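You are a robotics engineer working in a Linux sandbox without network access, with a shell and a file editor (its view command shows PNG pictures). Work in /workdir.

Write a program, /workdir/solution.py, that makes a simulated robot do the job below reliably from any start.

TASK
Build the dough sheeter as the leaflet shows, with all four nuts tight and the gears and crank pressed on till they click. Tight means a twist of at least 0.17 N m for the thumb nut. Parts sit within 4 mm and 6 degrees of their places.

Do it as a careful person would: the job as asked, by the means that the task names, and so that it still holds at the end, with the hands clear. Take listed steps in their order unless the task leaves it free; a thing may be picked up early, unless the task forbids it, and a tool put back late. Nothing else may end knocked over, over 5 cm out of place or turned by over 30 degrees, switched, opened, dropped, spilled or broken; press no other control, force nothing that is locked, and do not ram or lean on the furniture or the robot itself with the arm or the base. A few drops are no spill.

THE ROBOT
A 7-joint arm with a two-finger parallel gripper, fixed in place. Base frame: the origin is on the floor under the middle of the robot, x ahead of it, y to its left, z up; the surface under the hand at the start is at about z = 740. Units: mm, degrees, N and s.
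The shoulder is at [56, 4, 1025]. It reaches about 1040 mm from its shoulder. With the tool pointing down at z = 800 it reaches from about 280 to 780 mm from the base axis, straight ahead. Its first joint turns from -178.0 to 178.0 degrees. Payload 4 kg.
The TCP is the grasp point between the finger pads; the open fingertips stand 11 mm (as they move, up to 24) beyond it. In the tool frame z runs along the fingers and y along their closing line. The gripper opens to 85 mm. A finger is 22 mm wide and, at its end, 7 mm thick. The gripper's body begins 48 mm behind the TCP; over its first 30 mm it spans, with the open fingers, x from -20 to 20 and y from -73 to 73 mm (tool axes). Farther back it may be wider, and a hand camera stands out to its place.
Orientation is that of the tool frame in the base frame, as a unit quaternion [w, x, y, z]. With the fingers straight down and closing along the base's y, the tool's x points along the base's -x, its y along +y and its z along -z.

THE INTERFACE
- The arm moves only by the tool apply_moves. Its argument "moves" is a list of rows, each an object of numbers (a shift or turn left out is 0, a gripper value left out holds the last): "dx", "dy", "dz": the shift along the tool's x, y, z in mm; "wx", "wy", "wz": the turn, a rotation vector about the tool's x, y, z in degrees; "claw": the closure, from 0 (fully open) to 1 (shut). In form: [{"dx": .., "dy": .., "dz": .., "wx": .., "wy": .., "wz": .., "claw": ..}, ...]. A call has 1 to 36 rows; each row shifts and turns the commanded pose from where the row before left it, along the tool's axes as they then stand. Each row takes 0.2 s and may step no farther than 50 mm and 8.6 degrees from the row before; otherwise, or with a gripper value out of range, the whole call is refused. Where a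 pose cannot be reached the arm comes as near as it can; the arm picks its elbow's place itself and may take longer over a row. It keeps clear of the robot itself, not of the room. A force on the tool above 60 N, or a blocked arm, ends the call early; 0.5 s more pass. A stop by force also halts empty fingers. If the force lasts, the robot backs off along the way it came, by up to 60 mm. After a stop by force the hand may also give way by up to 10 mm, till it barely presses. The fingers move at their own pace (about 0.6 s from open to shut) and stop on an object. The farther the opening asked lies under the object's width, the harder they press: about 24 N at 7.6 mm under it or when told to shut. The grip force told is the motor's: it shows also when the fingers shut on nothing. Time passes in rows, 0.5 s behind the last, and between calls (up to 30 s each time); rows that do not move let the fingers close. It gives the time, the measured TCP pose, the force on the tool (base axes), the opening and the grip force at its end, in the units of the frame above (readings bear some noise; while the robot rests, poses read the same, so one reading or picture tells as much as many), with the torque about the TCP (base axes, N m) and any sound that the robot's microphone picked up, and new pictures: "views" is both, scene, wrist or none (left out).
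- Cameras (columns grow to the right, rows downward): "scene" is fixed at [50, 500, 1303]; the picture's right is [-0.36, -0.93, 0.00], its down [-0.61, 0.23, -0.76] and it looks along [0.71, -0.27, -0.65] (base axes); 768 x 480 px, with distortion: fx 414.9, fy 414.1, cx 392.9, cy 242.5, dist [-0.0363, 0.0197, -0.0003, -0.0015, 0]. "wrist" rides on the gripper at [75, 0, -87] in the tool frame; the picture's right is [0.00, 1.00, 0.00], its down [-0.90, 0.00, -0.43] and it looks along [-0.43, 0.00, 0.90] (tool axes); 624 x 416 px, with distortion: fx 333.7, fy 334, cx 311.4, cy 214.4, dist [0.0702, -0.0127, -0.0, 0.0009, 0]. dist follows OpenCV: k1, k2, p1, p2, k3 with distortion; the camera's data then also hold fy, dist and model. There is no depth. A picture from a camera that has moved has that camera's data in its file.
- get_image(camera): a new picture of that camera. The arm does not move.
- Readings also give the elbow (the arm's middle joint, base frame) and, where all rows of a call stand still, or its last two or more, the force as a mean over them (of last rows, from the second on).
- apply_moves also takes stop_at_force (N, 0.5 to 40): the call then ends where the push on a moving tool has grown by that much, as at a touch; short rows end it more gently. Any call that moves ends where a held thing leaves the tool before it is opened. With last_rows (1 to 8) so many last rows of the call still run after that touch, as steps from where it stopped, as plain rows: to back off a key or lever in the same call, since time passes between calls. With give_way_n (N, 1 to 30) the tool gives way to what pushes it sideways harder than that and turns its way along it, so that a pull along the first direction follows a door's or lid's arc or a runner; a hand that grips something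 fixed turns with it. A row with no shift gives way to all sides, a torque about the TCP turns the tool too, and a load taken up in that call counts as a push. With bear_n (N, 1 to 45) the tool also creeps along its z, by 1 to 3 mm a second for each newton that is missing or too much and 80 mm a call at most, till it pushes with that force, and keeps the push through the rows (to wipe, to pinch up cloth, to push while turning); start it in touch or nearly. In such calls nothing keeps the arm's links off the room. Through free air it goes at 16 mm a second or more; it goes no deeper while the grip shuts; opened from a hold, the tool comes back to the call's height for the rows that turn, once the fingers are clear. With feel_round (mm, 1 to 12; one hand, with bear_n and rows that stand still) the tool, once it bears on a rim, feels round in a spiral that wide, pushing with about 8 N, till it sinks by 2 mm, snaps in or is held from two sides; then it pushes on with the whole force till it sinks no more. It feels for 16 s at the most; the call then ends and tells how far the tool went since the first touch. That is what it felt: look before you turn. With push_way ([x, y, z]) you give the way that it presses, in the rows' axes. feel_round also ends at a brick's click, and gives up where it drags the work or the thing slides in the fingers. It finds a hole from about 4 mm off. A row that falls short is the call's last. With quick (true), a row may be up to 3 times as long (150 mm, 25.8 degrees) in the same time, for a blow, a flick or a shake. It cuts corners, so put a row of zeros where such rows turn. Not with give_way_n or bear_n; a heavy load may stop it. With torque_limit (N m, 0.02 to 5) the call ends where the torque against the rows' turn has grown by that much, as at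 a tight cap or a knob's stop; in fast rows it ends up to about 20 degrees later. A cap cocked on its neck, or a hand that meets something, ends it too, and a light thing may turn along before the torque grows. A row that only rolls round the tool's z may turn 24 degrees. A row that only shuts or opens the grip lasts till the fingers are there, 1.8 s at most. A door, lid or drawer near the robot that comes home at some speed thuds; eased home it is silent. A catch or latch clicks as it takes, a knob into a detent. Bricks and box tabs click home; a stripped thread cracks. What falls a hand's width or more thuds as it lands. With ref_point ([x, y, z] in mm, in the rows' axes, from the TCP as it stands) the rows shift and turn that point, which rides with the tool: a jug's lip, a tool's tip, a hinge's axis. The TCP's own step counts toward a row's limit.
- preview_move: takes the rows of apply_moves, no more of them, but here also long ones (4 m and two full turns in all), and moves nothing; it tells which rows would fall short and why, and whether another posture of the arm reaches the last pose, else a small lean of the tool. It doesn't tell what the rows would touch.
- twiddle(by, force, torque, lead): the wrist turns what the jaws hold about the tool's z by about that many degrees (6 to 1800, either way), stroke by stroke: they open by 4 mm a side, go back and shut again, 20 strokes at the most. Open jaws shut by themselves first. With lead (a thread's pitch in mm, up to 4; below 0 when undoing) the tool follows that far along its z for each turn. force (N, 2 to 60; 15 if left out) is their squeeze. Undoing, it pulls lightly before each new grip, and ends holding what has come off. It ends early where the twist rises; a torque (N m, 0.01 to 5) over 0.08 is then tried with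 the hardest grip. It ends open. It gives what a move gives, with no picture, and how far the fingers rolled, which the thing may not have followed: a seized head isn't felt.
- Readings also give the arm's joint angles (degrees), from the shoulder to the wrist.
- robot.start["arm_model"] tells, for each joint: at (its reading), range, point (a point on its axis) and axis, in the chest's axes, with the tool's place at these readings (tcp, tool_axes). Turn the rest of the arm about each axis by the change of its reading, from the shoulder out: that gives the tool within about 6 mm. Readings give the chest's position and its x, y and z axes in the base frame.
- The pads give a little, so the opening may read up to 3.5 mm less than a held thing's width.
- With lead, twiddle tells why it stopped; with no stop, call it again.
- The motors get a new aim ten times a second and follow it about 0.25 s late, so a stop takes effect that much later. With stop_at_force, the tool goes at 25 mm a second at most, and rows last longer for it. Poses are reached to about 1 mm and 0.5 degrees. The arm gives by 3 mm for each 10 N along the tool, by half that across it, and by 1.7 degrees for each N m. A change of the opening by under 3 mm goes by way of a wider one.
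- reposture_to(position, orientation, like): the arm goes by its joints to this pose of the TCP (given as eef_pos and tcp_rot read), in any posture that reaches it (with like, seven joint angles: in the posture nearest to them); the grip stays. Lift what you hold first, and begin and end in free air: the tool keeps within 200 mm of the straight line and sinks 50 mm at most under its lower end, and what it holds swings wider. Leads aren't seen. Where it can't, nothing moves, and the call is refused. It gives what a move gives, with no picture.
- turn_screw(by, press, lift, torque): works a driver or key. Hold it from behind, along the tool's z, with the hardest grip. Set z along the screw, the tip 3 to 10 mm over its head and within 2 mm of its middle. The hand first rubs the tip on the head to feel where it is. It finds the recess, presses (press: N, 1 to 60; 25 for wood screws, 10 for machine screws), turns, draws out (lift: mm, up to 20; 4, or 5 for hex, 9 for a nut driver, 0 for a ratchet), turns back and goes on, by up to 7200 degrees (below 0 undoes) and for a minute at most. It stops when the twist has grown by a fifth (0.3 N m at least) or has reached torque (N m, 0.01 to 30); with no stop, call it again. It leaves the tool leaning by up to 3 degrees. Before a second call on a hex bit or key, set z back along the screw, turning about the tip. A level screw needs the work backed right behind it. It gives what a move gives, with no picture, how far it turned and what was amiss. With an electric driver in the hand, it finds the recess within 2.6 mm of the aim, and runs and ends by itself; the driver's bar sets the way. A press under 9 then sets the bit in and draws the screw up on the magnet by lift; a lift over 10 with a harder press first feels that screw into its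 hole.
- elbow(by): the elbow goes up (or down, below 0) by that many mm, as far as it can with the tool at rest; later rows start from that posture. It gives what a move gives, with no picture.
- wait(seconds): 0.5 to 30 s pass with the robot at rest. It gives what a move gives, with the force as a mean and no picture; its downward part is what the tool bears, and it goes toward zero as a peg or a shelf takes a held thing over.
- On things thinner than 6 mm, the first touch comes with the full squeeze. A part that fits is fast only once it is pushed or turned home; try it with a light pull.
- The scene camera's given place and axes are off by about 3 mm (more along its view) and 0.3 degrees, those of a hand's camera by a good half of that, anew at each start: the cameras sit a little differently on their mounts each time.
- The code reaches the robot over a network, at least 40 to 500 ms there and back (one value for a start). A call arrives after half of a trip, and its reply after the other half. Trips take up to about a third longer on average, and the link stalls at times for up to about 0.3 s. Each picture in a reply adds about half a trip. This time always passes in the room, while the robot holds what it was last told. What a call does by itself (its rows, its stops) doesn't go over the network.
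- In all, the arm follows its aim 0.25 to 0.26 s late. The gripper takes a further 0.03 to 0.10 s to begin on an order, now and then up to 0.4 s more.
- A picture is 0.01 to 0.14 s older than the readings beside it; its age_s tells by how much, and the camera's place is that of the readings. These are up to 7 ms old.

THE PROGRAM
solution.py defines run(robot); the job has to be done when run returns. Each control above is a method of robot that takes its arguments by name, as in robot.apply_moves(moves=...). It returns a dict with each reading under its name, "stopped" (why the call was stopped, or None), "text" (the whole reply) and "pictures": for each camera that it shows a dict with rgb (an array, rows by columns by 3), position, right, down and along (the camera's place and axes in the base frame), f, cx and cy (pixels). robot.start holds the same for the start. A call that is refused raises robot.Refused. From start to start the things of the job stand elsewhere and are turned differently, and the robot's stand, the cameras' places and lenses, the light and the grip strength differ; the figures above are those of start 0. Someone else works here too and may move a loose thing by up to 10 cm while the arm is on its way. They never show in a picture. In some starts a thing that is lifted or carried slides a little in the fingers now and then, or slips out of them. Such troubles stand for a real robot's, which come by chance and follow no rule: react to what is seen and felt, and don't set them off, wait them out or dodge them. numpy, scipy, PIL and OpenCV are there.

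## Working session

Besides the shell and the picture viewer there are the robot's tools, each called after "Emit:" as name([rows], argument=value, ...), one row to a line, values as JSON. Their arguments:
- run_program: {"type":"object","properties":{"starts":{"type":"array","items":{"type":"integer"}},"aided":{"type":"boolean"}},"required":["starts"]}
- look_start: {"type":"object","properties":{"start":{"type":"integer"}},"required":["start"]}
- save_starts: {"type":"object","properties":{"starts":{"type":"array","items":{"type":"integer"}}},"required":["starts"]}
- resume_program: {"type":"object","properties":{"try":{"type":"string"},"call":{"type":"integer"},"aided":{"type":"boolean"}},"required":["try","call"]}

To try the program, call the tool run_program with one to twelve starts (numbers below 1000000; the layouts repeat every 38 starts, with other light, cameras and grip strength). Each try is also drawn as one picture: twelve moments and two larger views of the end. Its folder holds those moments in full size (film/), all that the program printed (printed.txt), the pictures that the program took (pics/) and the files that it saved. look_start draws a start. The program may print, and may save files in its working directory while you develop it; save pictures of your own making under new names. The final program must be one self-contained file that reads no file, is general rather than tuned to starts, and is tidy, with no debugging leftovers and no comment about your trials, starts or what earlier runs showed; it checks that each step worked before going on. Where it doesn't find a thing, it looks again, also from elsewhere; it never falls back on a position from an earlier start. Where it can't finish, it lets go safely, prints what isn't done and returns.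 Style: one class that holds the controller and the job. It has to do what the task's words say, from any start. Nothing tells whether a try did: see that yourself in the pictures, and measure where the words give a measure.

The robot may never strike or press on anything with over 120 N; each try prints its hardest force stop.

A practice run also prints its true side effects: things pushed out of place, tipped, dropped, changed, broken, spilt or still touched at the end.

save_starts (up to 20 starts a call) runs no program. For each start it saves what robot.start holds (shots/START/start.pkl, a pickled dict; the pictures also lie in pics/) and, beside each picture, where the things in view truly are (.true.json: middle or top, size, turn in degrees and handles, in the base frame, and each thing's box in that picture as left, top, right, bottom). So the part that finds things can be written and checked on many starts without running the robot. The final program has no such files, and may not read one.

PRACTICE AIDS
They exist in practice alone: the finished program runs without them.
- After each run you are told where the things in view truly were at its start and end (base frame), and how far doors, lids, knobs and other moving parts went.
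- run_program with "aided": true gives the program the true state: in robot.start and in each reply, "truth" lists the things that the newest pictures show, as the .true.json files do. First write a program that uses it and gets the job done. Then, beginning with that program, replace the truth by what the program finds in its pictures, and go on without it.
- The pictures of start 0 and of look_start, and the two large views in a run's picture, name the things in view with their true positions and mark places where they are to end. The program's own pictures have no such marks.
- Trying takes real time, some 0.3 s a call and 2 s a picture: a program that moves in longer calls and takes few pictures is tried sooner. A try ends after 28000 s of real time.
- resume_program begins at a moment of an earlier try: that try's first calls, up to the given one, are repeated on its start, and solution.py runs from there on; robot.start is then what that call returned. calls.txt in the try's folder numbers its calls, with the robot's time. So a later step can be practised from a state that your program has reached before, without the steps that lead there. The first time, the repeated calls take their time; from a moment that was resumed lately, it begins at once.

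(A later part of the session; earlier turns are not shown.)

Emit:
run_program(starts=[196,200,205,208,211,214,217,221,225,226])

```text
start 196: the program ran to its end; ended at 1725 s after 621 calls; force stops 0; side effects: none; picture: runs/028_start196/film.png
truly, at the start (base frame, mm): sheeter base middle [498.0, 18.0, 821.0], turned -86.0 degrees; slotted cheek middle [617.0, 213.0, 800.0], turned -85.0 degrees; cap bar middle [420.0, 426.0, 748.0], turned -92.0 degrees; low bronze bearing middle [432.0, 361.0, 750.0], turned 122.0 degrees; gap block middle [669.0, 21.0, 761.0], turned -136.0 degrees; top bearing middle [533.0, 315.0, 757.0], turned -167.0 degrees; slotted cheek middle [516.0, 226.0, 800.0], turned -121.0 degrees; cap bar middle [695.0, 148.0, 748.0], turned 84.0 degrees; low bronze bearing middle [355.0, 325.0, 750.0], turned -159.0 degrees; gap block middle [427.0, 210.0, 761.0], turned 3.0 degrees; top bearing middle [562.0, 429.0, 757.0], turned -130.0 degrees; white roller middle [560.0, -288.0, 766.0], turned -180.0 degrees; steel roller middle [632.0, -295.0, 766.0], turned 180.0 degrees; feed bridge middle [391.0, -352.0, 785.0], turned -53.0 degrees; thumb nut middle [609.0, 285.0, 748.0], turned -174.0 degrees; thumb nut middle [638.0, 478.0, 748.0], turned -141.0 degrees
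truly, at the end (base frame, mm): sheeter base middle [498.0, 18.0, 821.0], turned -86.0 degrees; slotted cheek middle [531.0, -62.0, 817.0], turned 94.0 degrees; cap bar middle [531.0, -63.0, 885.0], turned -86.0 degrees; low bronze bearing middle [520.0, 102.0, 789.0], turned 94.0 degrees; top bearing middle [521.0, 102.0, 859.0], turned 94.0 degrees; slotted cheek middle [521.0, 101.0, 817.0], turned -86.0 degrees; cap bar middle [521.0, 101.0, 885.0], turned 94.0 degrees; gap block middle [521.0, 102.0, 820.0], turned -86.0 degrees; top bearing middle [531.0, -62.0, 859.0], turned -86.0 degrees; white roller middle [525.0, 13.0, 799.0], turned -177.0 degrees; steel roller middle [527.0, 5.0, 842.0], turned -177.0 degrees; feed bridge middle [460.0, 16.0, 793.0], turned -86.0 degrees; thumb nut middle [491.0, 100.0, 901.0], turned 123.0 degrees; thumb nut middle [501.0, -64.0, 901.0], turned 138.0 degrees; thumb nut middle [561.0, -60.0, 901.0], turned 60.0 degrees; thumb nut middle [551.0, 104.0, 901.0], turned 88.0 degrees
Trouble with the bronze bearing: the fingers missed the bronze bearing.
The sheeter is built.

start 200: the program ran to its end; ended at 1649 s after 603 calls; force stops 0; side effects: none; picture: runs/028_start200/film.png
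truly, at the start (base frame, mm): sheeter base middle [542.0, 174.0, 821.0], turned -97.0 degrees; slotted cheek middle [566.0, 324.0, 800.0], turned -98.0 degrees; cap bar middle [397.0, 339.0, 748.0], turned -175.0 degrees; low bronze bearing middle [687.0, 165.0, 750.0], turned 132.0 degrees; gap block middle [373.0, 205.0, 761.0], turned -115.0 degrees; top bearing middle [623.0, 639.0, 757.0], turned 14.0 degrees; slotted cheek middle [618.0, 402.0, 800.0], turned -104.0 degrees; cap bar middle [469.0, 382.0, 748.0], turned -105.0 degrees; low bronze bearing middle [375.0, 524.0, 750.0], turned 21.0 degrees; gap block middle [509.0, 441.0, 761.0], turned 59.0 degrees; top bearing middle [345.0, 436.0, 757.0], turned -4.0 degrees; white roller middle [560.0, -138.0, 766.0], turned -180.0 degrees; steel roller middle [632.0, -145.0, 766.0], turned 180.0 degrees; feed bridge middle [442.0, -197.0, 785.0], turned 52.0 degrees; thumb nut middle [414.0, 691.0, 748.0], turned 73.0 degrees; thumb nut middle [612.0, 496.0, 748.0], turned -4.0 degrees
truly, at the end (base frame, mm): sheeter base middle [542.0, 174.0, 821.0], turned -97.0 degrees; slotted cheek middle [580.0, 251.0, 817.0], turned -97.0 degrees; cap bar middle [560.0, 89.0, 885.0], turned 83.0 degrees; gap block middle [561.0, 89.0, 820.0], turned -97.0 degrees; top bearing middle [561.0, 90.0, 859.0], turned -97.0 degrees; slotted cheek middle [561.0, 89.0, 817.0], turned -97.0 degrees; cap bar middle [581.0, 251.0, 885.0], turned -98.0 degrees; gap block middle [580.0, 252.0, 820.0], turned 83.0 degrees; top bearing middle [580.0, 252.0, 859.0], turned -97.0 degrees; white roller middle [569.0, 164.0, 799.0], turned -7.0 degrees; steel roller middle [569.0, 156.0, 842.0], turned 173.0 degrees; feed bridge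 middle [506.0, 179.0, 793.0], turned 83.0 degrees; thumb nut middle [590.0, 85.0, 901.0], turned -3.0 degrees; thumb nut middle [610.0, 248.0, 901.0], turned -70.0 degrees; thumb nut middle [551.0, 255.0, 901.0], turned 140.0 degrees; thumb nut middle [530.0, 92.0, 901.0], turned -137.0 degrees
The sheeter is built.

start 205: the program ran to its end; ended at 1723 s after 577 calls; force stops 0; side effects: none; picture: runs/028_start205/film.png
truly, at the start (base frame, mm): sheeter base middle [552.0, 22.0, 821.0], turned -5.0 degrees; slotted cheek middle [558.0, 162.0, 800.0], turned -78.0 degrees; cap bar middle [340.0, 104.0, 748.0], turned -135.0 degrees; low bronze bearing middle [330.0, 5.0, 750.0], turned 120.0 degrees; gap block middle [389.0, 514.0, 761.0], turned -16.0 degrees; top bearing middle [445.0, 262.0, 757.0], turned 91.0 degrees; slotted cheek middle [607.0, 236.0, 800.0], turned -63.0 degrees; cap bar middle [319.0, 263.0, 748.0], turned -61.0 degrees; low bronze bearing middle [297.0, 572.0, 750.0], turned -169.0 degrees; gap block middle [321.0, 440.0, 761.0], turned -66.0 degrees; top bearing middle [337.0, 374.0, 757.0], turned -151.0 degrees; white roller middle [510.0, -238.0, 766.0], turned -180.0 degrees; steel roller middle [582.0, -245.0, 766.0], turned 180.0 degrees; feed bridge middle [344.0, -299.0, 785.0], turned 96.0 degrees; thumb nut middle [625.0, 438.0, 748.0], turned 159.0 degrees; thumb nut middle [455.0, 178.0, 748.0], turned -69.0 degrees
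truly, at the end (base frame, mm): sheeter base middle [552.0, 22.0, 821.0], turned -5.0 degrees; slotted cheek middle [474.0, 57.0, 817.0], turned 175.0 degrees; cap bar middle [473.0, 58.0, 885.0], turned -5.0 degrees; low bronze bearing middle [473.0, 57.0, 789.0], turned 175.0 degrees; gap block middle [637.0, 43.0, 820.0], turned -5.0 degrees; top bearing middle [473.0, 57.0, 859.0], turned 175.0 degrees; slotted cheek middle [637.0, 43.0, 817.0], turned -5.0 degrees; cap bar middle [637.0, 44.0, 885.0], turned -5.0 degrees; gap block middle [473.0, 57.0, 820.0], turned -5.0 degrees; top bearing middle [637.0, 43.0, 859.0], turned 175.0 degrees; white roller middle [561.0, 49.0, 799.0], turned 85.0 degrees; steel roller middle [569.0, 49.0, 842.0], turned -95.0 degrees; feed bridge middle [549.0, -16.0, 793.0], turned 174.0 degrees; thumb nut middle [639.0, 73.0, 901.0], turned 68.0 degrees; thumb nut middle [471.0, 28.0, 901.0], turned -146.0 degrees; thumb nut middle [634.0, 13.0, 901.0], turned -61.0 degrees
Trouble with the thumb nut: the thumb nut slipped out.
The sheeter is built.

start 208: the program ran to its end; ended at 1869 s after 690 calls; force stops 0; side effects: none; picture: runs/028_start208/film.png
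truly, at the start (base frame, mm): sheeter base middle [507.0, 129.0, 821.0], turned 136.0 degrees; slotted cheek middle [552.0, 307.0, 800.0], turned -98.0 degrees; cap bar middle [622.0, 523.0, 748.0], turned -131.0 degrees; low bronze bearing middle [341.0, 614.0, 750.0], turned -26.0 degrees; gap block middle [315.0, 241.0, 761.0], turned 148.0 degrees; top bearing middle [316.0, 367.0, 757.0], turned -128.0 degrees; slotted cheek middle [475.0, 423.0, 800.0], turned -99.0 degrees; cap bar middle [724.0, 501.0, 748.0], turned 35.0 degrees; low bronze bearing middle [378.0, 445.0, 750.0], turned -175.0 degrees; gap block middle [431.0, 478.0, 761.0], turned -86.0 degrees; top bearing middle [597.0, 393.0, 757.0], turned -151.0 degrees; white roller middle [510.0, -188.0, 766.0], turned -180.0 degrees; steel roller middle [581.0, -195.0, 766.0], turned 180.0 degrees; feed bridge middle [373.0, -201.0, 785.0], turned -144.0 degrees; thumb nut middle [390.0, 303.0, 748.0], turned -96.0 degrees; thumb nut middle [383.0, 368.0, 748.0], turned -166.0 degrees
truly, at the end (base frame, mm): sheeter base middle [507.0, 129.0, 821.0], turned 136.0 degrees; slotted cheek middle [546.0, 52.0, 817.0], turned 136.0 degrees; cap bar middle [547.0, 52.0, 885.0], turned 136.0 degrees; gap block middle [547.0, 52.0, 820.0], turned 136.0 degrees; top bearing middle [429.0, 166.0, 859.0], turned 136.0 degrees; slotted cheek middle [429.0, 166.0, 817.0], turned 136.0 degrees; cap bar middle [429.0, 166.0, 885.0], turned -44.0 degrees; low bronze bearing middle [547.0, 52.0, 789.0], turned 136.0 degrees; gap block middle [429.0, 166.0, 820.0], turned -44.0 degrees; top bearing middle [546.0, 51.0, 859.0], turned 136.0 degrees; white roller middle [483.0, 114.0, 799.0], turned -134.0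 degrees; steel roller middle [477.0, 119.0, 842.0], turned 46.0 degrees; feed bridge middle [534.0, 156.0, 793.0], turned -45.0 degrees; thumb nut middle [567.0, 73.0, 901.0], turned -161.0 degrees; thumb nut middle [525.0, 30.0, 901.0], turned 123.0 degrees; thumb nut middle [449.0, 187.0, 901.0], turned 16.0 degrees
The sheeter is built.

start 211: the program ran to its end; ended at 2004 s after 707 calls; force stops 0; side effects: none; picture: runs/028_start211/film.png
truly, at the start (base frame, mm): sheeter base middle [401.0, 132.0, 821.0], turned -93.0 degrees; slotted cheek middle [419.0, 295.0, 800.0], turned -126.0 degrees; cap bar middle [500.0, 664.0, 748.0], turned -93.0 degrees; low bronze bearing middle [234.0, 241.0, 750.0], turned 141.0 degrees; gap block middle [329.0, 483.0, 761.0], turned 12.0 degrees; top bearing middle [269.0, 695.0, 757.0], turned -113.0 degrees; slotted cheek middle [524.0, 376.0, 800.0], turned -98.0 degrees; cap bar middle [535.0, 575.0, 748.0], turned -126.0 degrees; low bronze bearing middle [446.0, 450.0, 750.0], turned 37.0 degrees; gap block middle [373.0, 385.0, 761.0], turned -72.0 degrees; top bearing middle [544.0, 227.0, 757.0], turned -135.0 degrees; white roller middle [460.0, -138.0, 766.0], turned -180.0 degrees; steel roller middle [532.0, -145.0, 766.0], turned 180.0 degrees; feed bridge middle [330.0, -202.0, 785.0], turned -169.0 degrees; thumb nut middle [495.0, 319.0, 748.0], turned 94.0 degrees; thumb nut middle [643.0, 513.0, 748.0], turned 21.0 degrees
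truly, at the end (base frame, mm): sheeter base middle [401.0, 132.0, 821.0], turned -93.0 degrees; slotted cheek middle [434.0, 213.0, 817.0], turned -93.0 degrees; cap bar middle [426.0, 49.0, 885.0], turned -93.0 degrees; low bronze bearing middle [434.0, 214.0, 789.0], turned 87.0 degrees; gap block middle [426.0, 50.0, 820.0], turned -93.0 degrees; top bearing middle [426.0, 50.0, 859.0], turned -93.0 degrees; slotted cheek middle [426.0, 49.0, 817.0], turned -93.0 degrees; cap bar middle [434.0, 212.0, 885.0], turned -93.0 degrees; gap block middle [434.0, 214.0, 820.0], turned -93.0 degrees; top bearing middle [434.0, 214.0, 859.0], turned -93.0 degrees; white roller middle [429.0, 125.0, 799.0], turned -3.0 degrees; steel roller middle [430.0, 117.0, 842.0], turned 177.0 degrees; feed bridge middle [364.0, 134.0, 793.0], turned -93.0 degrees; thumb nut middle [404.0, 214.0, 901.0], turned 53.0 degrees; thumb nut middle [464.0, 211.0, 901.0], turned 19.0 degrees; thumb nut middle [396.0, 50.0, 901.0], turned -11.0 degrees
Trouble with the gap block: the gap block slipped out.
Trouble with the cap bar: the cap bar slipped out.
Trouble with the thumb nut: the thumb nut slipped out.
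The sheeter is built.

start 214: the program ran to its end; ended at 1711 s after 624 calls; force stops 0; side effects: none; picture: runs/028_start214/film.png
truly, at the start (base frame, mm): sheeter base middle [456.0, 143.0, 821.0], turned 17.0 degrees; slotted cheek middle [528.0, 297.0, 800.0], turned -115.0 degrees; cap bar middle [444.0, 412.0, 748.0], turned -170.0 degrees; low bronze bearing middle [367.0, 506.0, 750.0], turned 153.0 degrees; gap block middle [647.0, 106.0, 761.0], turned 161.0 degrees; top bearing middle [523.0, 406.0, 757.0], turned -80.0 degrees; slotted cheek middle [675.0, 300.0, 800.0], turned -77.0 degrees; cap bar middle [479.0, 630.0, 748.0], turned 3.0 degrees; low bronze bearing middle [589.0, 596.0, 750.0], turned 58.0 degrees; gap block middle [426.0, 320.0, 761.0], turned 153.0 degrees; top bearing middle [356.0, 569.0, 757.0], turned -179.0 degrees; white roller middle [560.0, -188.0, 766.0], turned -180.0 degrees; steel roller middle [632.0, -195.0, 766.0], turned 180.0 degrees; feed bridge middle [441.0, -278.0, 785.0], turned 64.0 degrees; thumb nut middle [364.0, 333.0, 748.0], turned -11.0 degrees; thumb nut middle [415.0, 592.0, 748.0], turned -31.0 degrees
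truly, at the end (base frame, mm): sheeter base middle [456.0, 143.0, 821.0], turned 17.0 degrees; slotted cheek middle [369.0, 145.0, 817.0], turned -163.0 degrees; cap bar middle [369.0, 146.0, 885.0], turned -162.0 degrees; low bronze bearing middle [369.0, 145.0, 789.0], turned -162.0 degrees; gap block middle [526.0, 196.0, 820.0], turned -162.0 degrees; top bearing middle [369.0, 145.0, 859.0], turned 18.0 degrees; slotted cheek middle [526.0, 195.0, 817.0], turned -163.0 degrees; cap bar middle [525.0, 195.0, 885.0], turned 18.0 degrees; gap block middle [369.0, 145.0, 820.0], turned -162.0 degrees; top bearing middle [526.0, 196.0, 859.0], turned -162.0 degrees; white roller middle [453.0, 172.0, 799.0], turned 108.0 degrees; steel roller middle [461.0, 175.0, 842.0], turned -72.0 degrees; feed bridge middle [466.0, 108.0, 793.0], turned 17.0 degrees; thumb nut middle [378.0, 117.0, 901.0], turned -80.0 degrees; thumb nut middle [516.0, 223.0, 901.0], turned -122.0 degrees; thumb nut middle [360.0, 174.0, 901.0], turned 115.0 degrees
The sheeter is built.

start 217: the program ran to its end; ended at 1685 s after 590 calls; force stops 0; side effects: none; picture: runs/028_start217/film.png
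truly, at the start (base frame, mm): sheeter base middle [543.0, 180.0, 821.0], turned 70.0 degrees; slotted cheek middle [623.0, 347.0, 800.0], turned -71.0 degrees; cap bar middle [441.0, 567.0, 748.0], turned -85.0 degrees; low bronze bearing middle [291.0, 350.0, 750.0], turned -24.0 degrees; gap block middle [456.0, 347.0, 761.0], turned 25.0 degrees; top bearing middle [351.0, 347.0, 757.0], turned -154.0 degrees; slotted cheek middle [484.0, 464.0, 800.0], turned -88.0 degrees; cap bar middle [649.0, 539.0, 748.0], turned -6.0 degrees; low bronze bearing middle [385.0, 240.0, 750.0], turned 177.0 degrees; gap block middle [304.0, 531.0, 761.0], turned 131.0 degrees; top bearing middle [319.0, 232.0, 757.0], turned -25.0 degrees; white roller middle [510.0, -138.0, 766.0], turned -180.0 degrees; steel roller middle [581.0, -145.0, 766.0], turned 180.0 degrees; feed bridge middle [350.0, -232.0, 785.0], turned 144.0 degrees; thumb nut middle [313.0, 654.0, 748.0], turned -160.0 degrees; thumb nut middle [529.0, 579.0, 748.0], turned 131.0 degrees
truly, at the end (base frame, mm): sheeter base middle [543.0, 180.0, 821.0], turned 70.0 degrees; slotted cheek middle [489.0, 113.0, 817.0], turned -110.0 degrees; cap bar middle [545.0, 267.0, 885.0], turned -111.0 degrees; low bronze bearing middle [545.0, 267.0, 789.0], turned -110.0 degrees; gap block middle [489.0, 113.0, 820.0], turned -110.0 degrees; top bearing middle [545.0, 267.0, 859.0], turned 70.0 degrees; slotted cheek middle [545.0, 267.0, 817.0], turned -110.0 degrees; cap bar middle [489.0, 113.0, 885.0], turned 70.0 degrees; gap block middle [545.0, 267.0, 820.0], turned 70.0 degrees; top bearing middle [489.0, 113.0, 859.0], turned -110.0 degrees; white roller middle [520.0, 196.0, 799.0], turned 160.0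 degrees; steel roller middle [522.0, 204.0, 842.0], turned -20.0 degrees; feed bridge middle [579.0, 168.0, 793.0], turned -110.0 degrees; thumb nut middle [516.0, 277.0, 901.0], turned 114.0 degrees; thumb nut middle [460.0, 123.0, 901.0], turned 55.0 degrees; thumb nut middle [573.0, 257.0, 901.0], turned -64.0 degrees
Trouble with the top bearing: the fingers missed the top bearing.
The sheeter is built.

start 221: the program ran to its end; ended at 1670 s after 594 calls; force stops 0; side effects: none; picture: runs/028_start221/film.png
truly, at the start (base frame, mm): sheeter base middle [494.0, 225.0, 821.0], turned -132.0 degrees; slotted cheek middle [384.0, 406.0, 800.0], turned -39.0 degrees; cap bar middle [436.0, 648.0, 748.0], turned 50.0 degrees; low bronze bearing middle [153.0, 618.0, 750.0], turned -59.0 degrees; gap block middle [345.0, 753.0, 761.0], turned 96.0 degrees; top bearing middle [598.0, 407.0, 757.0], turned -33.0 degrees; slotted cheek middle [358.0, 510.0, 800.0], turned -32.0 degrees; cap bar middle [467.0, 498.0, 748.0], turned -103.0 degrees; low bronze bearing middle [228.0, 476.0, 750.0], turned -97.0 degrees; gap block middle [379.0, 313.0, 761.0], turned -4.0 degrees; top bearing middle [355.0, 135.0, 757.0], turned 145.0 degrees; white roller middle [741.0, 51.0, 766.0], turned -135.0 degrees; steel roller middle [796.0, 97.0, 766.0], turned -135.0 degrees; feed bridge middle [666.0, -69.0, 785.0], turned 147.0 degrees; thumb nut middle [229.0, 398.0, 748.0], turned -149.0 degrees; thumb nut middle [303.0, 202.0, 748.0], turned 151.0 degrees
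truly, at the end (base frame, mm): sheeter base middle [494.0, 225.0, 821.0], turned -132.0 degrees; slotted cheek middle [570.0, 267.0, 817.0], turned 48.0 degrees; cap bar middle [461.0, 145.0, 885.0], turned 48.0 degrees; gap block middle [461.0, 145.0, 820.0], turned -132.0 degrees; top bearing middle [570.0, 267.0, 859.0], turned -132.0 degrees; slotted cheek middle [461.0, 145.0, 817.0], turned -132.0 degrees; cap bar middle [570.0, 267.0, 885.0], turned -132.0 degrees; low bronze bearing middle [570.0, 267.0, 789.0], turned -132.0 degrees; gap block middle [570.0, 267.0, 820.0], turned -132.0 degrees; top bearing middle [461.0, 145.0, 859.0], turned 48.0 degrees; white roller middle [511.0, 202.0, 799.0], turned -42.0 degrees; steel roller middle [506.0, 195.0, 842.0], turned 138.0 degrees; feed bridge middle [466.0, 250.0, 793.0], turned 48.0 degrees; thumb nut middle [592.0, 247.0, 901.0], turned 127.0 degrees; thumb nut middle [547.0, 287.0, 901.0], turned 92.0 degrees; thumb nut middle [438.0, 165.0, 901.0], turned -43.0 degrees
Trouble with the gap block: the fingers missed the gap block.
The sheeter is built.

start 225: the program ran to its end; ended at 1649 s after 565 calls; force stops 0; side effects: none; picture: runs/028_start225/film.png
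truly, at the start (base frame, mm): sheeter base middle [537.0, 132.0, 821.0], turned -41.0 degrees; slotted cheek middle [523.0, 326.0, 800.0], turned -56.0 degrees; cap bar middle [649.0, 286.0, 748.0], turned -28.0 degrees; low bronze bearing middle [203.0, 292.0, 750.0], turned 114.0 degrees; gap block middle [377.0, 585.0, 761.0], turned 21.0 degrees; top bearing middle [343.0, 263.0, 757.0], turned 30.0 degrees; slotted cheek middle [409.0, 314.0, 800.0], turned -21.0 degrees; cap bar middle [323.0, 413.0, 748.0], turned -92.0 degrees; low bronze bearing middle [384.0, 89.0, 750.0], turned 175.0 degrees; gap block middle [424.0, 524.0, 761.0], turned 58.0 degrees; top bearing middle [252.0, 233.0, 757.0], turned -164.0 degrees; white roller middle [812.0, -20.0, 766.0], turned -135.0 degrees; steel roller middle [867.0, 26.0, 766.0], turned -135.0 degrees; feed bridge middle [754.0, -137.0, 785.0], turned -99.0 degrees; thumb nut middle [271.0, 547.0, 748.0], turned 1.0 degrees; thumb nut middle [483.0, 464.0, 748.0], turned -107.0 degrees
truly, at the end (base frame, mm): sheeter base middle [537.0, 132.0, 821.0], turned -41.0 degrees; slotted cheek middle [494.0, 207.0, 817.0], turned 139.0 degrees; cap bar middle [494.0, 208.0, 885.0], turned -41.0 degrees; gap block middle [617.0, 99.0, 820.0], turned -41.0 degrees; top bearing middle [493.0, 207.0, 859.0], turned -41.0 degrees; slotted cheek middle [617.0, 100.0, 817.0], turned -41.0 degrees; cap bar middle [617.0, 100.0, 885.0], turned -41.0 degrees; top bearing middle [617.0, 100.0, 859.0], turned 139.0 degrees; white roller middle [560.0, 149.0, 799.0], turned 49.0 degrees; steel roller middle [567.0, 144.0, 842.0], turned -131.0 degrees; feed bridge middle [512.0, 104.0, 793.0], turned -41.0 degrees; thumb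 nut middle [514.0, 230.0, 901.0], turned -94.0 degrees; thumb nut middle [474.0, 185.0, 901.0], turned -175.0 degrees; thumb nut middle [637.0, 122.0, 901.0], turned 170.0 degrees; thumb nut middle [597.0, 77.0, 901.0], turned -96.0 degrees; white gear middle [634.0, 84.0, 799.0], turned 49.0 degrees
The sheeter is built.

start 226: the program ran to its end; ended at 1893 s after 660 calls; force stops 0; side effects: none; picture: runs/028_start226/film.png
truly, at the start (base frame, mm): sheeter base middle [503.0, 104.0, 821.0], turned -149.0 degrees; slotted cheek middle [436.0, 320.0, 800.0], turned -85.0 degrees; cap bar middle [411.0, 455.0, 748.0], turned -46.0 degrees; low bronze bearing middle [646.0, 627.0, 750.0], turned 21.0 degrees; gap block middle [501.0, 527.0, 761.0], turned -77.0 degrees; top bearing middle [333.0, 165.0, 757.0], turned -13.0 degrees; slotted cheek middle [605.0, 387.0, 800.0], turned -114.0 degrees; cap bar middle [634.0, 519.0, 748.0], turned -119.0 degrees; low bronze bearing middle [329.0, 477.0, 750.0], turned -169.0 degrees; gap block middle [383.0, 672.0, 761.0], turned 164.0 degrees; top bearing middle [305.0, 98.0, 757.0], turned -32.0 degrees; white roller middle [510.0, -188.0, 766.0], turned -180.0 degrees; steel roller middle [581.0, -195.0, 766.0], turned 180.0 degrees; feed bridge middle [377.0, -207.0, 785.0], turned -112.0 degrees; thumb nut middle [307.0, 564.0, 748.0], turned 168.0 degrees; thumb nut middle [384.0, 570.0, 748.0], turned 149.0 degrees
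truly, at the end (base frame, mm): sheeter base middle [503.0, 104.0, 821.0], turned -149.0 degrees; slotted cheek middle [588.0, 122.0, 817.0], turned -149.0 degrees; cap bar middle [589.0, 122.0, 885.0], turned -149.0 degrees; low bronze bearing middle [448.0, 38.0, 789.0], turned -149.0 degrees; gap block middle [588.0, 122.0, 820.0], turned -149.0 degrees; top bearing middle [588.0, 122.0, 859.0], turned -149.0 degrees; slotted cheek middle [448.0, 38.0, 817.0], turned -149.0 degrees; cap bar middle [447.0, 37.0, 885.0], turned -149.0 degrees; gap block middle [448.0, 38.0, 820.0], turned 31.0 degrees; top bearing middle [448.0, 38.0, 859.0], turned -149.0 degrees; white roller middle [512.0, 77.0, 799.0], turned -59.0 degrees; steel roller middle [506.0, 72.0, 842.0], turned 121.0 degrees; feed bridge middle [485.0, 136.0, 793.0], turned -149.0 degrees; thumb nut middle [463.0, 12.0, 901.0], turned 71.0 degrees; thumb nut middle [432.0, 63.0, 901.0], turned 47.0 degrees; thumb nut middle [573.0, 148.0, 901.0], turned 167.0 degrees
Trouble with the bronze bearing: the fingers missed the bronze bearing.
Trouble with the thumb nut: the thumb nut slipped out.
The sheeter is built.
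```

```bash
cd /workdir && cmp solution.py tmp/final_b.py && echo same && wc solution.py && ls runs | grep 028 && ls runs/028_start196 runs/028_start196/film && cat tmp/ends.py
```

```text
same
 1860 12916 98533 solution.py
028_start196
028_start200
028_start205
028_start208
028_start211
028_start214
028_start217
028_start221
028_start225
028_start226
runs/028_start196:
calls.txt
film
film.png
pics
printed.txt
solution.py

runs/028_start196/film:
00_0s.png
01_40s.png
02_108s.png
03_162s.png
04_273s.png
05_387s.png
06_599s.png
07_835s.png
08_1038s.png
09_1221s.png
10_1521s.png
11_1725s.png
import glob,sys,re
from PIL import Image,ImageDraw
ds=sorted(glob.glob(f'runs/{sys.argv[1]}_*'));W,H=468,312
S=Image.new('RGB',(W*3,H*4))
for i,d in enumerate(ds):
    f=sorted(glob.glob(d+'/'+sys.argv[2]))
    if f:
        im=Image.open(f[-1]).convert('RGB').resize((W,H));ImageDraw.Draw(im).text((4,4),d[9:],fill=(255,255,0));S.paste(im,(i%3*W,i//3*H))
S.save('tmp/a.png')
```

```bash
cd /workdir && python3 tmp/ends.py 028 'pics/*wrist.png' && cp tmp/a.png tmp/end_wrist.png && python3 tmp/ends.py 028 'film/11_*.png' && cp tmp/a.png tmp/end_film.png; for d in runs/028_*; do cmp $d/solution.py solution.py; echo $d; tail -n 3 $d/printed.txt; done
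```

```text
runs/028_start196
Trouble with the bronze bearing: the fingers missed the bronze bearing.
The sheeter is built.
runs/028_start200
The sheeter is built.
runs/028_start205
Trouble with the thumb nut: the thumb nut slipped out.
The sheeter is built.
runs/028_start208
The sheeter is built.
runs/028_start211
Trouble with the cap bar: the cap bar slipped out.
Trouble with the thumb nut: the thumb nut slipped out.
The sheeter is built.
runs/028_start214
The sheeter is built.
runs/028_start217
Trouble with the top bearing: the fingers missed the top bearing.
The sheeter is built.
runs/028_start221
Trouble with the gap block: the fingers missed the gap block.
The sheeter is built.
runs/028_start225
The sheeter is built.
runs/028_start226
Trouble with the bronze bearing: the fingers missed the bronze bearing.
Trouble with the thumb nut: the thumb nut slipped out.
The sheeter is built.
```

View /workdir/tmp/end_wrist.png

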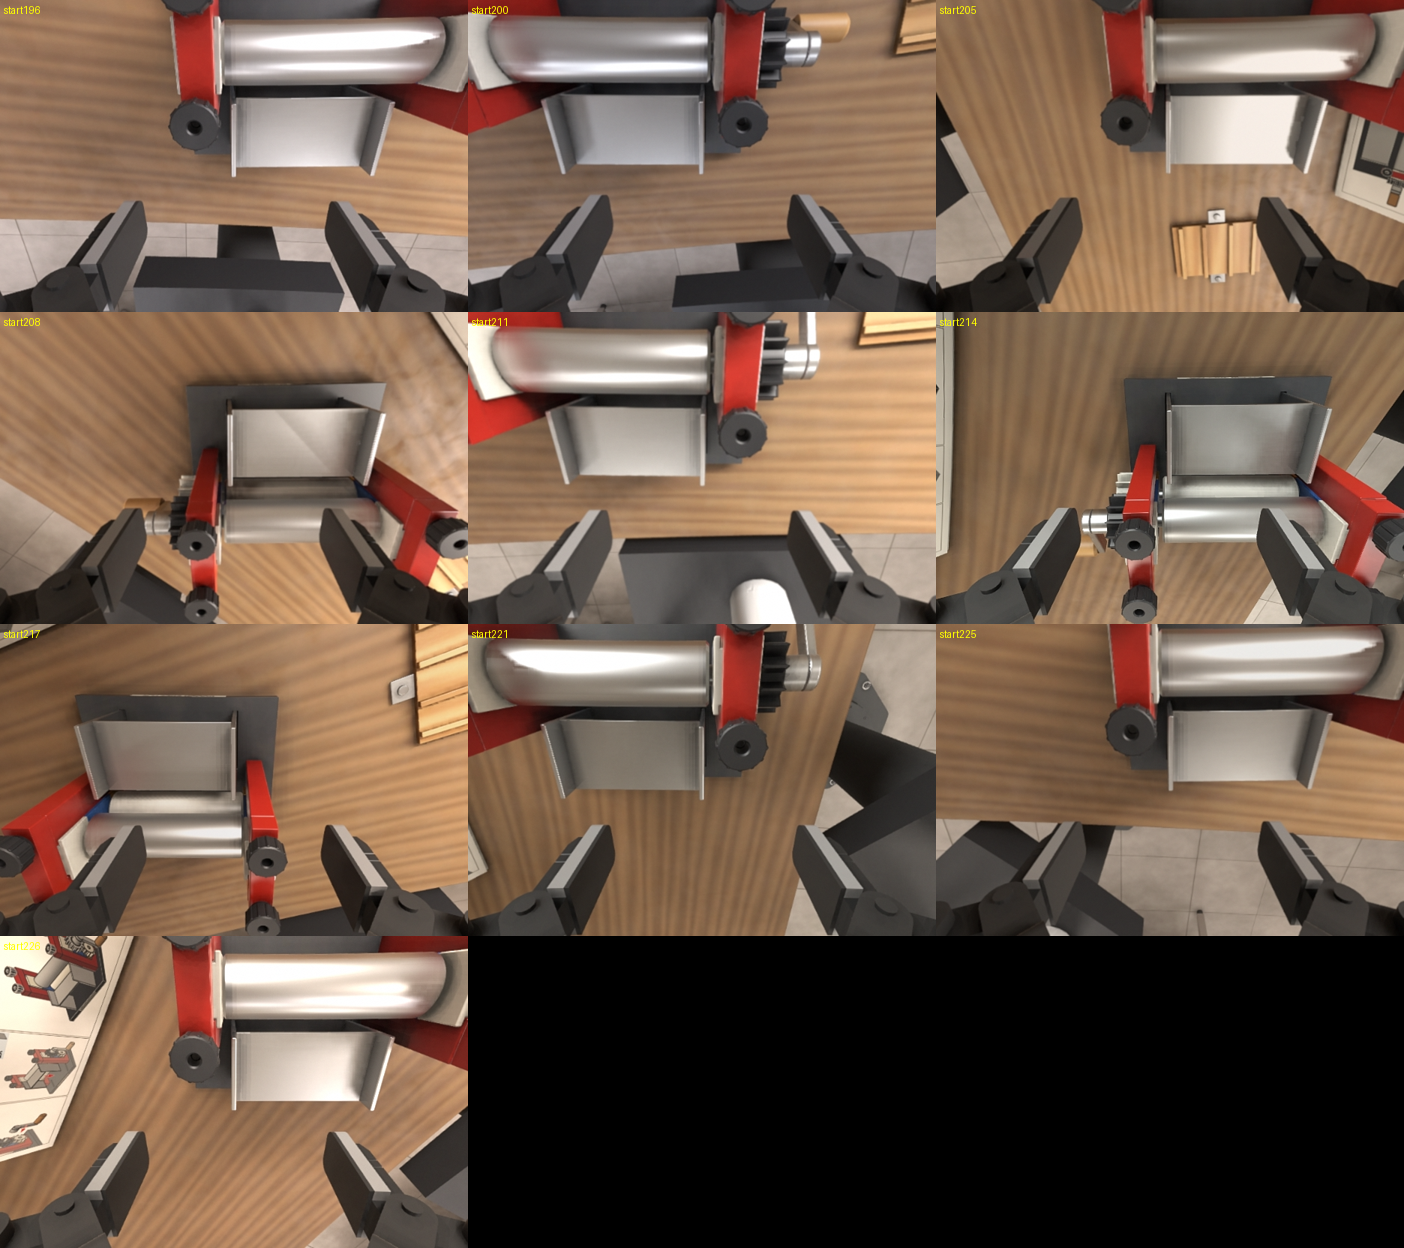

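View /workdir/tmp/end_film.png

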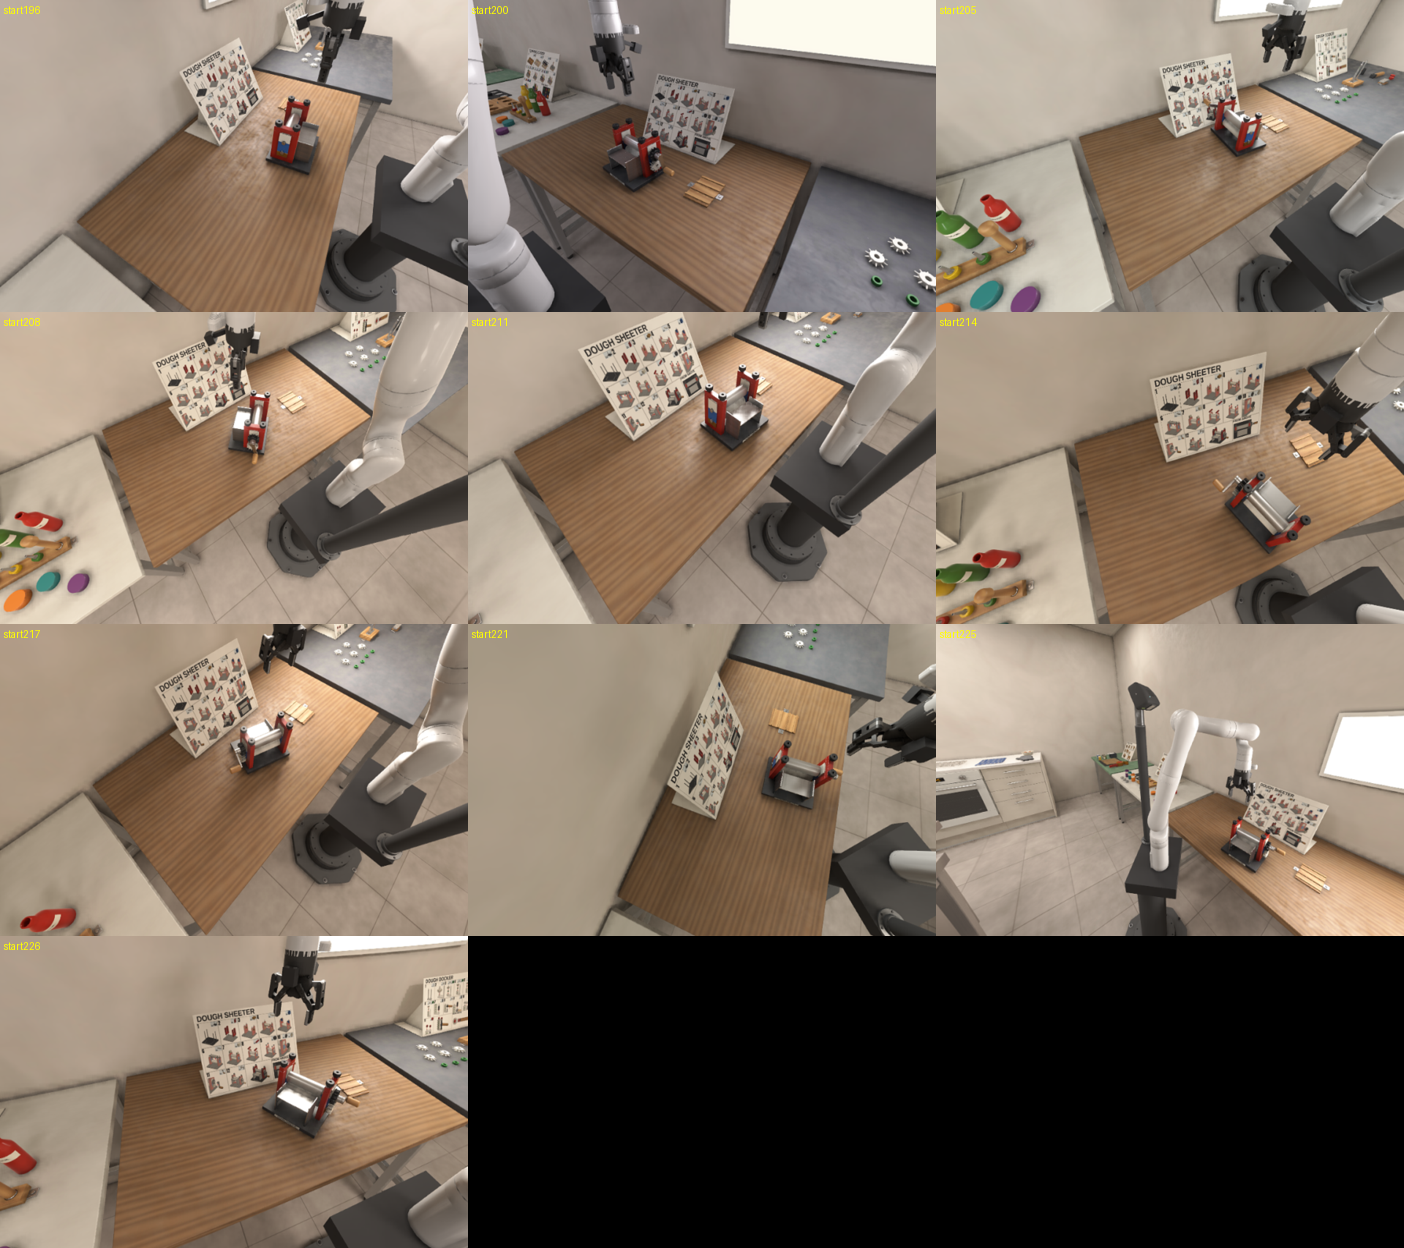

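```bash
cd /workdir && python3 -c "
from PIL import Image
im=Image.open('runs/028_start196/film.png');print(im.size)
im=Image.open('runs/028_start196/film/11_1725s.png');print(im.size)
"; head -n 5 runs/028_start196/calls.txt | cut -c1-300; for d in runs/028_*; do echo $d $(grep -ci click $d/calls.txt) $(wc -l < $d/calls.txt); done; grep -n -i "click" solution.py; grep -i click runs/028_start196/calls.txt | cut -c1-300; ls runs/028_start196/pics | tail -n 30
```

```text
(1280, 1000)
(640, 400)
1 12.9 s reposture_to
2 14.2 s apply_moves
3 14.4 s get_image
4 16.7 s apply_moves
5 16.9 s get_image
runs/028_start196 0 621
runs/028_start200 0 603
runs/028_start205 0 577
runs/028_start208 0 690
runs/028_start211 0 707
runs/028_start214 0 624
runs/028_start217 0 590
runs/028_start221 0 594
runs/028_start225 0 565
runs/028_start226 0 660
816:        self.correction, self.clicks = np.eye(4), 0
923:            self.clicks += 'snap' in self.reply['text'] or 'click' in self.reply['text']
1667:        way, clicks, self.base_certain = self.way(step), self.clicks, False
1676:            if self.clicks > clicks if step.snaps else self.remaining(step, seat) < enough:
550_wrist.json
550_wrist.png
557_wrist.json
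557_wrist.png
597_wrist.json
597_wrist.png
600_wrist.json
600_wrist.png
608_wrist.json
608_wrist.png
619_wrist.json
619_wrist.png
621_wrist.json
621_wrist.png
629_wrist.json
629_wrist.png
640_wrist.json
640_wrist.png
642_wrist.json
642_wrist.png
650_wrist.json
650_wrist.png
660_wrist.json
660_wrist.png
663_wrist.json
663_wrist.png
671_wrist.json
671_wrist.png
681_wrist.json
681_wrist.png
```

View /workdir/runs/028_start196/film.png

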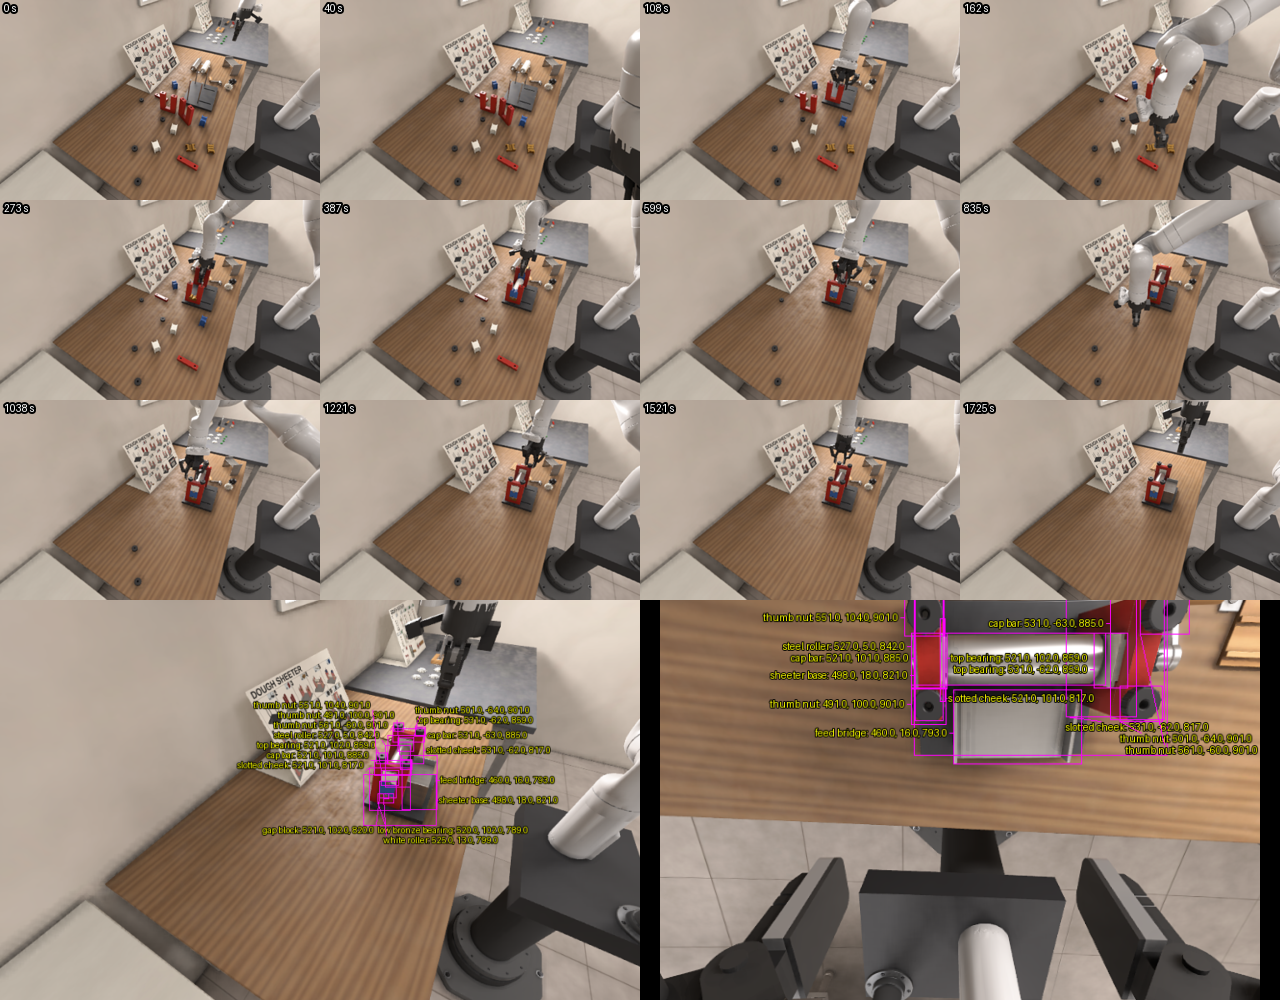

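```bash
cd /workdir && sed -n 1655,1860p solution.py
```

```text
                break
            self.grasp.short = self.can_mount(step, self.grasp.spin, Item(pose=inv(self.grasp.grip), width=self.grasp.width), self.pieces(), 3)
            if self.grasp.short is None or self.strain(self.seat(step) @ inv(self.grasp.grip)) == np.inf:
                raise RuntimeError(f'the {step.name} has slid too far in the fingers')
        seat = self.locate_seat(step, view)
        goal = pose(back * (step.travel + 3)) @ seat @ inv(self.grasp.grip)
        self.glide(goal, 10, stop_at_force=10)
        self.settle(goal)
        return seat

    def insert(self, step, seat):
        """Slides the part in the hand to its seat by touch; tells whether it got as far as the hand can bring it."""
        way, clicks, self.base_certain = self.way(step), self.clicks, False
        enough = max(self.grasp.short, step.thread) + 2
        if self.push(way, 10, 1.5, 7) and self.remaining(step, seat) > max(step.travel - 4.5, enough):
            self.bear(way, [self.aim] * 3, feel_round=3)
        if self.remaining(step, seat) > enough + 7:
            self.push(way, self.remaining(step, seat) - enough - 3, 5, 10)
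        for force in (7, 10, 13):
            if not step.thread or self.remaining(step, seat) > enough:
                self.push(way, self.remaining(step, seat) + 1.5 + force / 2, 1.5, force)
            if self.clicks > clicks if step.snaps else self.remaining(step, seat) < enough:
                return True
            self.relax()
            if force == 7 and not step.snaps:
                self.wiggle(way)
            elif self.remaining(step, seat) > step.travel - 4.5:
                break
        return False

    def bear(self, way, poses, **options):
        """Moves through poses while pressing the part in the hand along a way."""
        self.send(poses, bear_n=8, push_way=(way @ self.aim[:3, :3]).tolist(), **options)
        self.relax()

    def wiggle(self, way):
        """Presses the part in the hand while circling and turning it a little, so that a corner that rests on a rim slips in."""
        axes = frame(self.aim[:3, 3], way, self.aim[:3, 1])
        turns = [(np.interp(row, (1, 5, 31, 35), (0, 1, 1, 0)), row * np.pi / 7) for row in range(36)]
        moves = [at(3 * size * np.cos(phase), 3 * size * np.sin(phase), 0, 1.8 * size * np.sin(0.6 * phase)) for size, phase in turns]
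        self.bear(way, [axes @ move @ inv(axes) @ self.aim for move in moves])

    def twist(self, seat, squeeze, torque):
        """Turns a nut on by a few strokes with the hand centred on it; tells whether the twist rose to the torque."""
        centred = at(z=2) @ seat @ self.grasp.pose
        start = frame(centred[:3, 3], centred[:3, 2], self.aim[:3, 1])
        turn = self.reply['joint angles'][6] - 75
        self.send([start @ at(yaw=turn * share) for share in np.linspace(0, 1, int(abs(turn) / 22) + 2)])
        self.reply = self.robot.twiddle(by=150, force=squeeze, torque=torque, lead=1)
        self.aim = self.tool()
        return 'torque asked for' in self.reply['text']

    def tighten(self, seat):
        """Runs a nut down its rod till the twist is well over tight, then gives it a firm last turn; tells whether it got tight."""
        tight = any(self.twist(seat, 15 if count < 16 else 60, 1.5 * TIGHT) for count in range(24))
        if tight and not self.twist(seat, 60, 2.6 * TIGHT):
            self.twist(seat, 60, 2.6 * TIGHT)
        return tight

    def weigh_seat(self, step, part, views):
        """How well the pictures show a part on the way to its seat, and how far short of it."""
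        kind, way, others = KINDS[part.name], self.way(step), self.pieces(part)
        if step.snaps:
            part.pose = scan(views, kind.shape, [part.pose @ turn for turn in turns(X, 5)], np.zeros((1, 3)), 3)[0]
        best = -1, 0
        for short in np.arange(0, step.travel, 4):
            T = pose(-way * short) @ part.pose
            motion, found, _ = fit(views, [(kind.shape, T)], others, T, np.r_[0.5 + 1.5 * abs(way @ T[:3, :3]), 0.7, 0.7, 0.7], (4, 3, 2, 2))
            merit = found * likeness(views, kind, motion @ T, others)
            if merit > best[0] + 0.05:
                best = merit, (part.pose - motion @ T)[:3, 3] @ way
            if best[0] > 0.5:
                break
        if best[0] < 0.65 and step.travel < 10:
            motion, found, _ = fit(views, [(kind.shape, part.pose)], others, part.pose, (1, 1, 4, 3, 3, 1), (12, 9, 6, 4, 3, 2, 2))
            if found > best[0] + 0.1:
                best = found, (put(part.pose, kind.shape.skin) - put(motion @ part.pose, kind.shape.skin)).dot(way).max() - 1.5
        return best

    def inspect(self, step, part):
        """How well new pictures, from a second side if need be, show a part that was let go, and how far short of its seat."""
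        views = [self.view()]
        self.find_base(views)
        merit, short = self.weigh_seat(step, part, views)
        if merit < 0.45 or short > 3:
            views.append(self.best_view(part, views[0]))
            self.find_base(views)
            merit, short = self.weigh_seat(step, part, views)
        return merit, short

    def enter(self, step):
        """Brings the part in the hand to its seat, backing out and trying again if it sticks; gives the seat and whether it felt home."""
        for attempt in range(4):
            seat = self.line_up(step)
            home = self.insert(step, seat)
            deep = self.remaining(step, seat) < max(step.travel - 9 if attempt else 0, min(step.travel - 6, 6)) and not step.snaps
            if home or deep or self.push(-self.way(step), step.travel + step.gap - self.remaining(step, seat), 4, 12):
                return seat, home
        self.base_found = False
        raise RuntimeError(f'the {step.name} does not go in')

    def secure(self, step, part, seat, home):
        """Lets a part go and looks whether it sits in its place; if it is short of that, or fell there, takes it again and presses it on."""
        for attempt in range(4):
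            in_hand = self.held is not None
            self.let_go(7)
            part.pose = seat
            felt = in_hand and self.tighten(seat) if step.thread else in_hand or home or self.grasp.short
            self.back_off()
            merit, short = self.inspect(step, part)
            if merit < (0.3 if in_hand else 0.45):
                return home and felt and merit > 0.15
            if felt and short < (4.5 if home else 3 + attempt / 2):
                return True
            if attempt == 3:
                return False
            seat, way = self.seat(step), self.way(step)
            part.pose = pose(-way * max(short, self.grasp.short)) @ seat
            self.approach(part.pose @ self.grasp.pose)
            if self.close_on(part, self.grasp):
                with suppress(RuntimeError):
                    if not step.snaps and not step.thread:
                        self.wiggle(way)
                    self.push(way, short + 5, 1.5, 14)

    def mount(self, step):
        """Puts the part in the hand in its place, and makes sure that it is there; one that slips out on its way in may have got there."""
        part = self.held
        try:
            seat, home = self.enter(step)
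        except RuntimeError:
            seat, home = self.seat(step), False
            if self.held or np.linalg.norm(cross((part.pose - seat)[:3, 3], self.way(step))) > 12:
                raise
        self.forget(part)
        self.things.append(part)
        part.seated = True
        try:
            step.part = part if self.secure(step, part, seat, home) else None
        finally:
            self.forget(part)
            if step.part:
                self.things.append(part)
            elif self.held:
                self.let_go(7)
                self.back_off()
        if not step.part:
            raise RuntimeError(f'the {step.name} is not in its place')

    # The job

    def build(self, step):
        """Works at a step till it is done, putting right what goes wrong on the way."""
        troubles, self.failed = [], []
        for attempt in range(24):
            self.target = None
            try:
                if self.held:
                    self.put_away()
                if not self.base_found:
                    self.regain_base()
                if step.name in self.missing() or attempt and self.missing():
                    self.search()
                parts = [t for t in self.loose() if t.name == step.name]
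                if not parts:
                    raise RuntimeError(f'no {step.name} is in sight')
                part = min(parts, key=lambda t: apart(t.pose, self.base.pose @ step.seat)[0])
                if self.plan(part, step):
                    self.take(part, lambda: self.plan(part, step))
                    self.mount(step)
                    return
                self.make_room(part, step)
            except (RuntimeError, ValueError, self.robot.Refused) as error:
                print(f'Trouble with the {step.name}: {error}.')
                troubles.append(str(error))
                if self.target is not None:
                    self.failed.append(self.target)
                if troubles.count(str(error)) > (3 if self.target is None else 6):
                    raise RuntimeError(error) from error
        raise RuntimeError(f'the {step.name} cannot be brought to its place')

    def finish(self):
        """Sets down what is still held and takes the hand clear."""
        with suppress(RuntimeError, ValueError, self.robot.Refused):
            if self.held:
                self.put_away()
        with suppress(RuntimeError, self.robot.Refused):
            if self.held:
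                self.push(-Z, self.aim[2, 3] - TABLE, 5, 5)
                self.let_go(12)
        with suppress(RuntimeError, self.robot.Refused):
            self.rise()

    def run(self):
        try:
            self.survey()
            for step in self.steps:
                self.build(step)
            print('The sheeter is built.')
        except Exception as trouble:
            print(f'Stopped: {trouble}. Not mounted:', ', '.join(step.name for step in self.steps if not step.part))
        self.finish()


def run(robot):
    Sheeter(robot).run()
```

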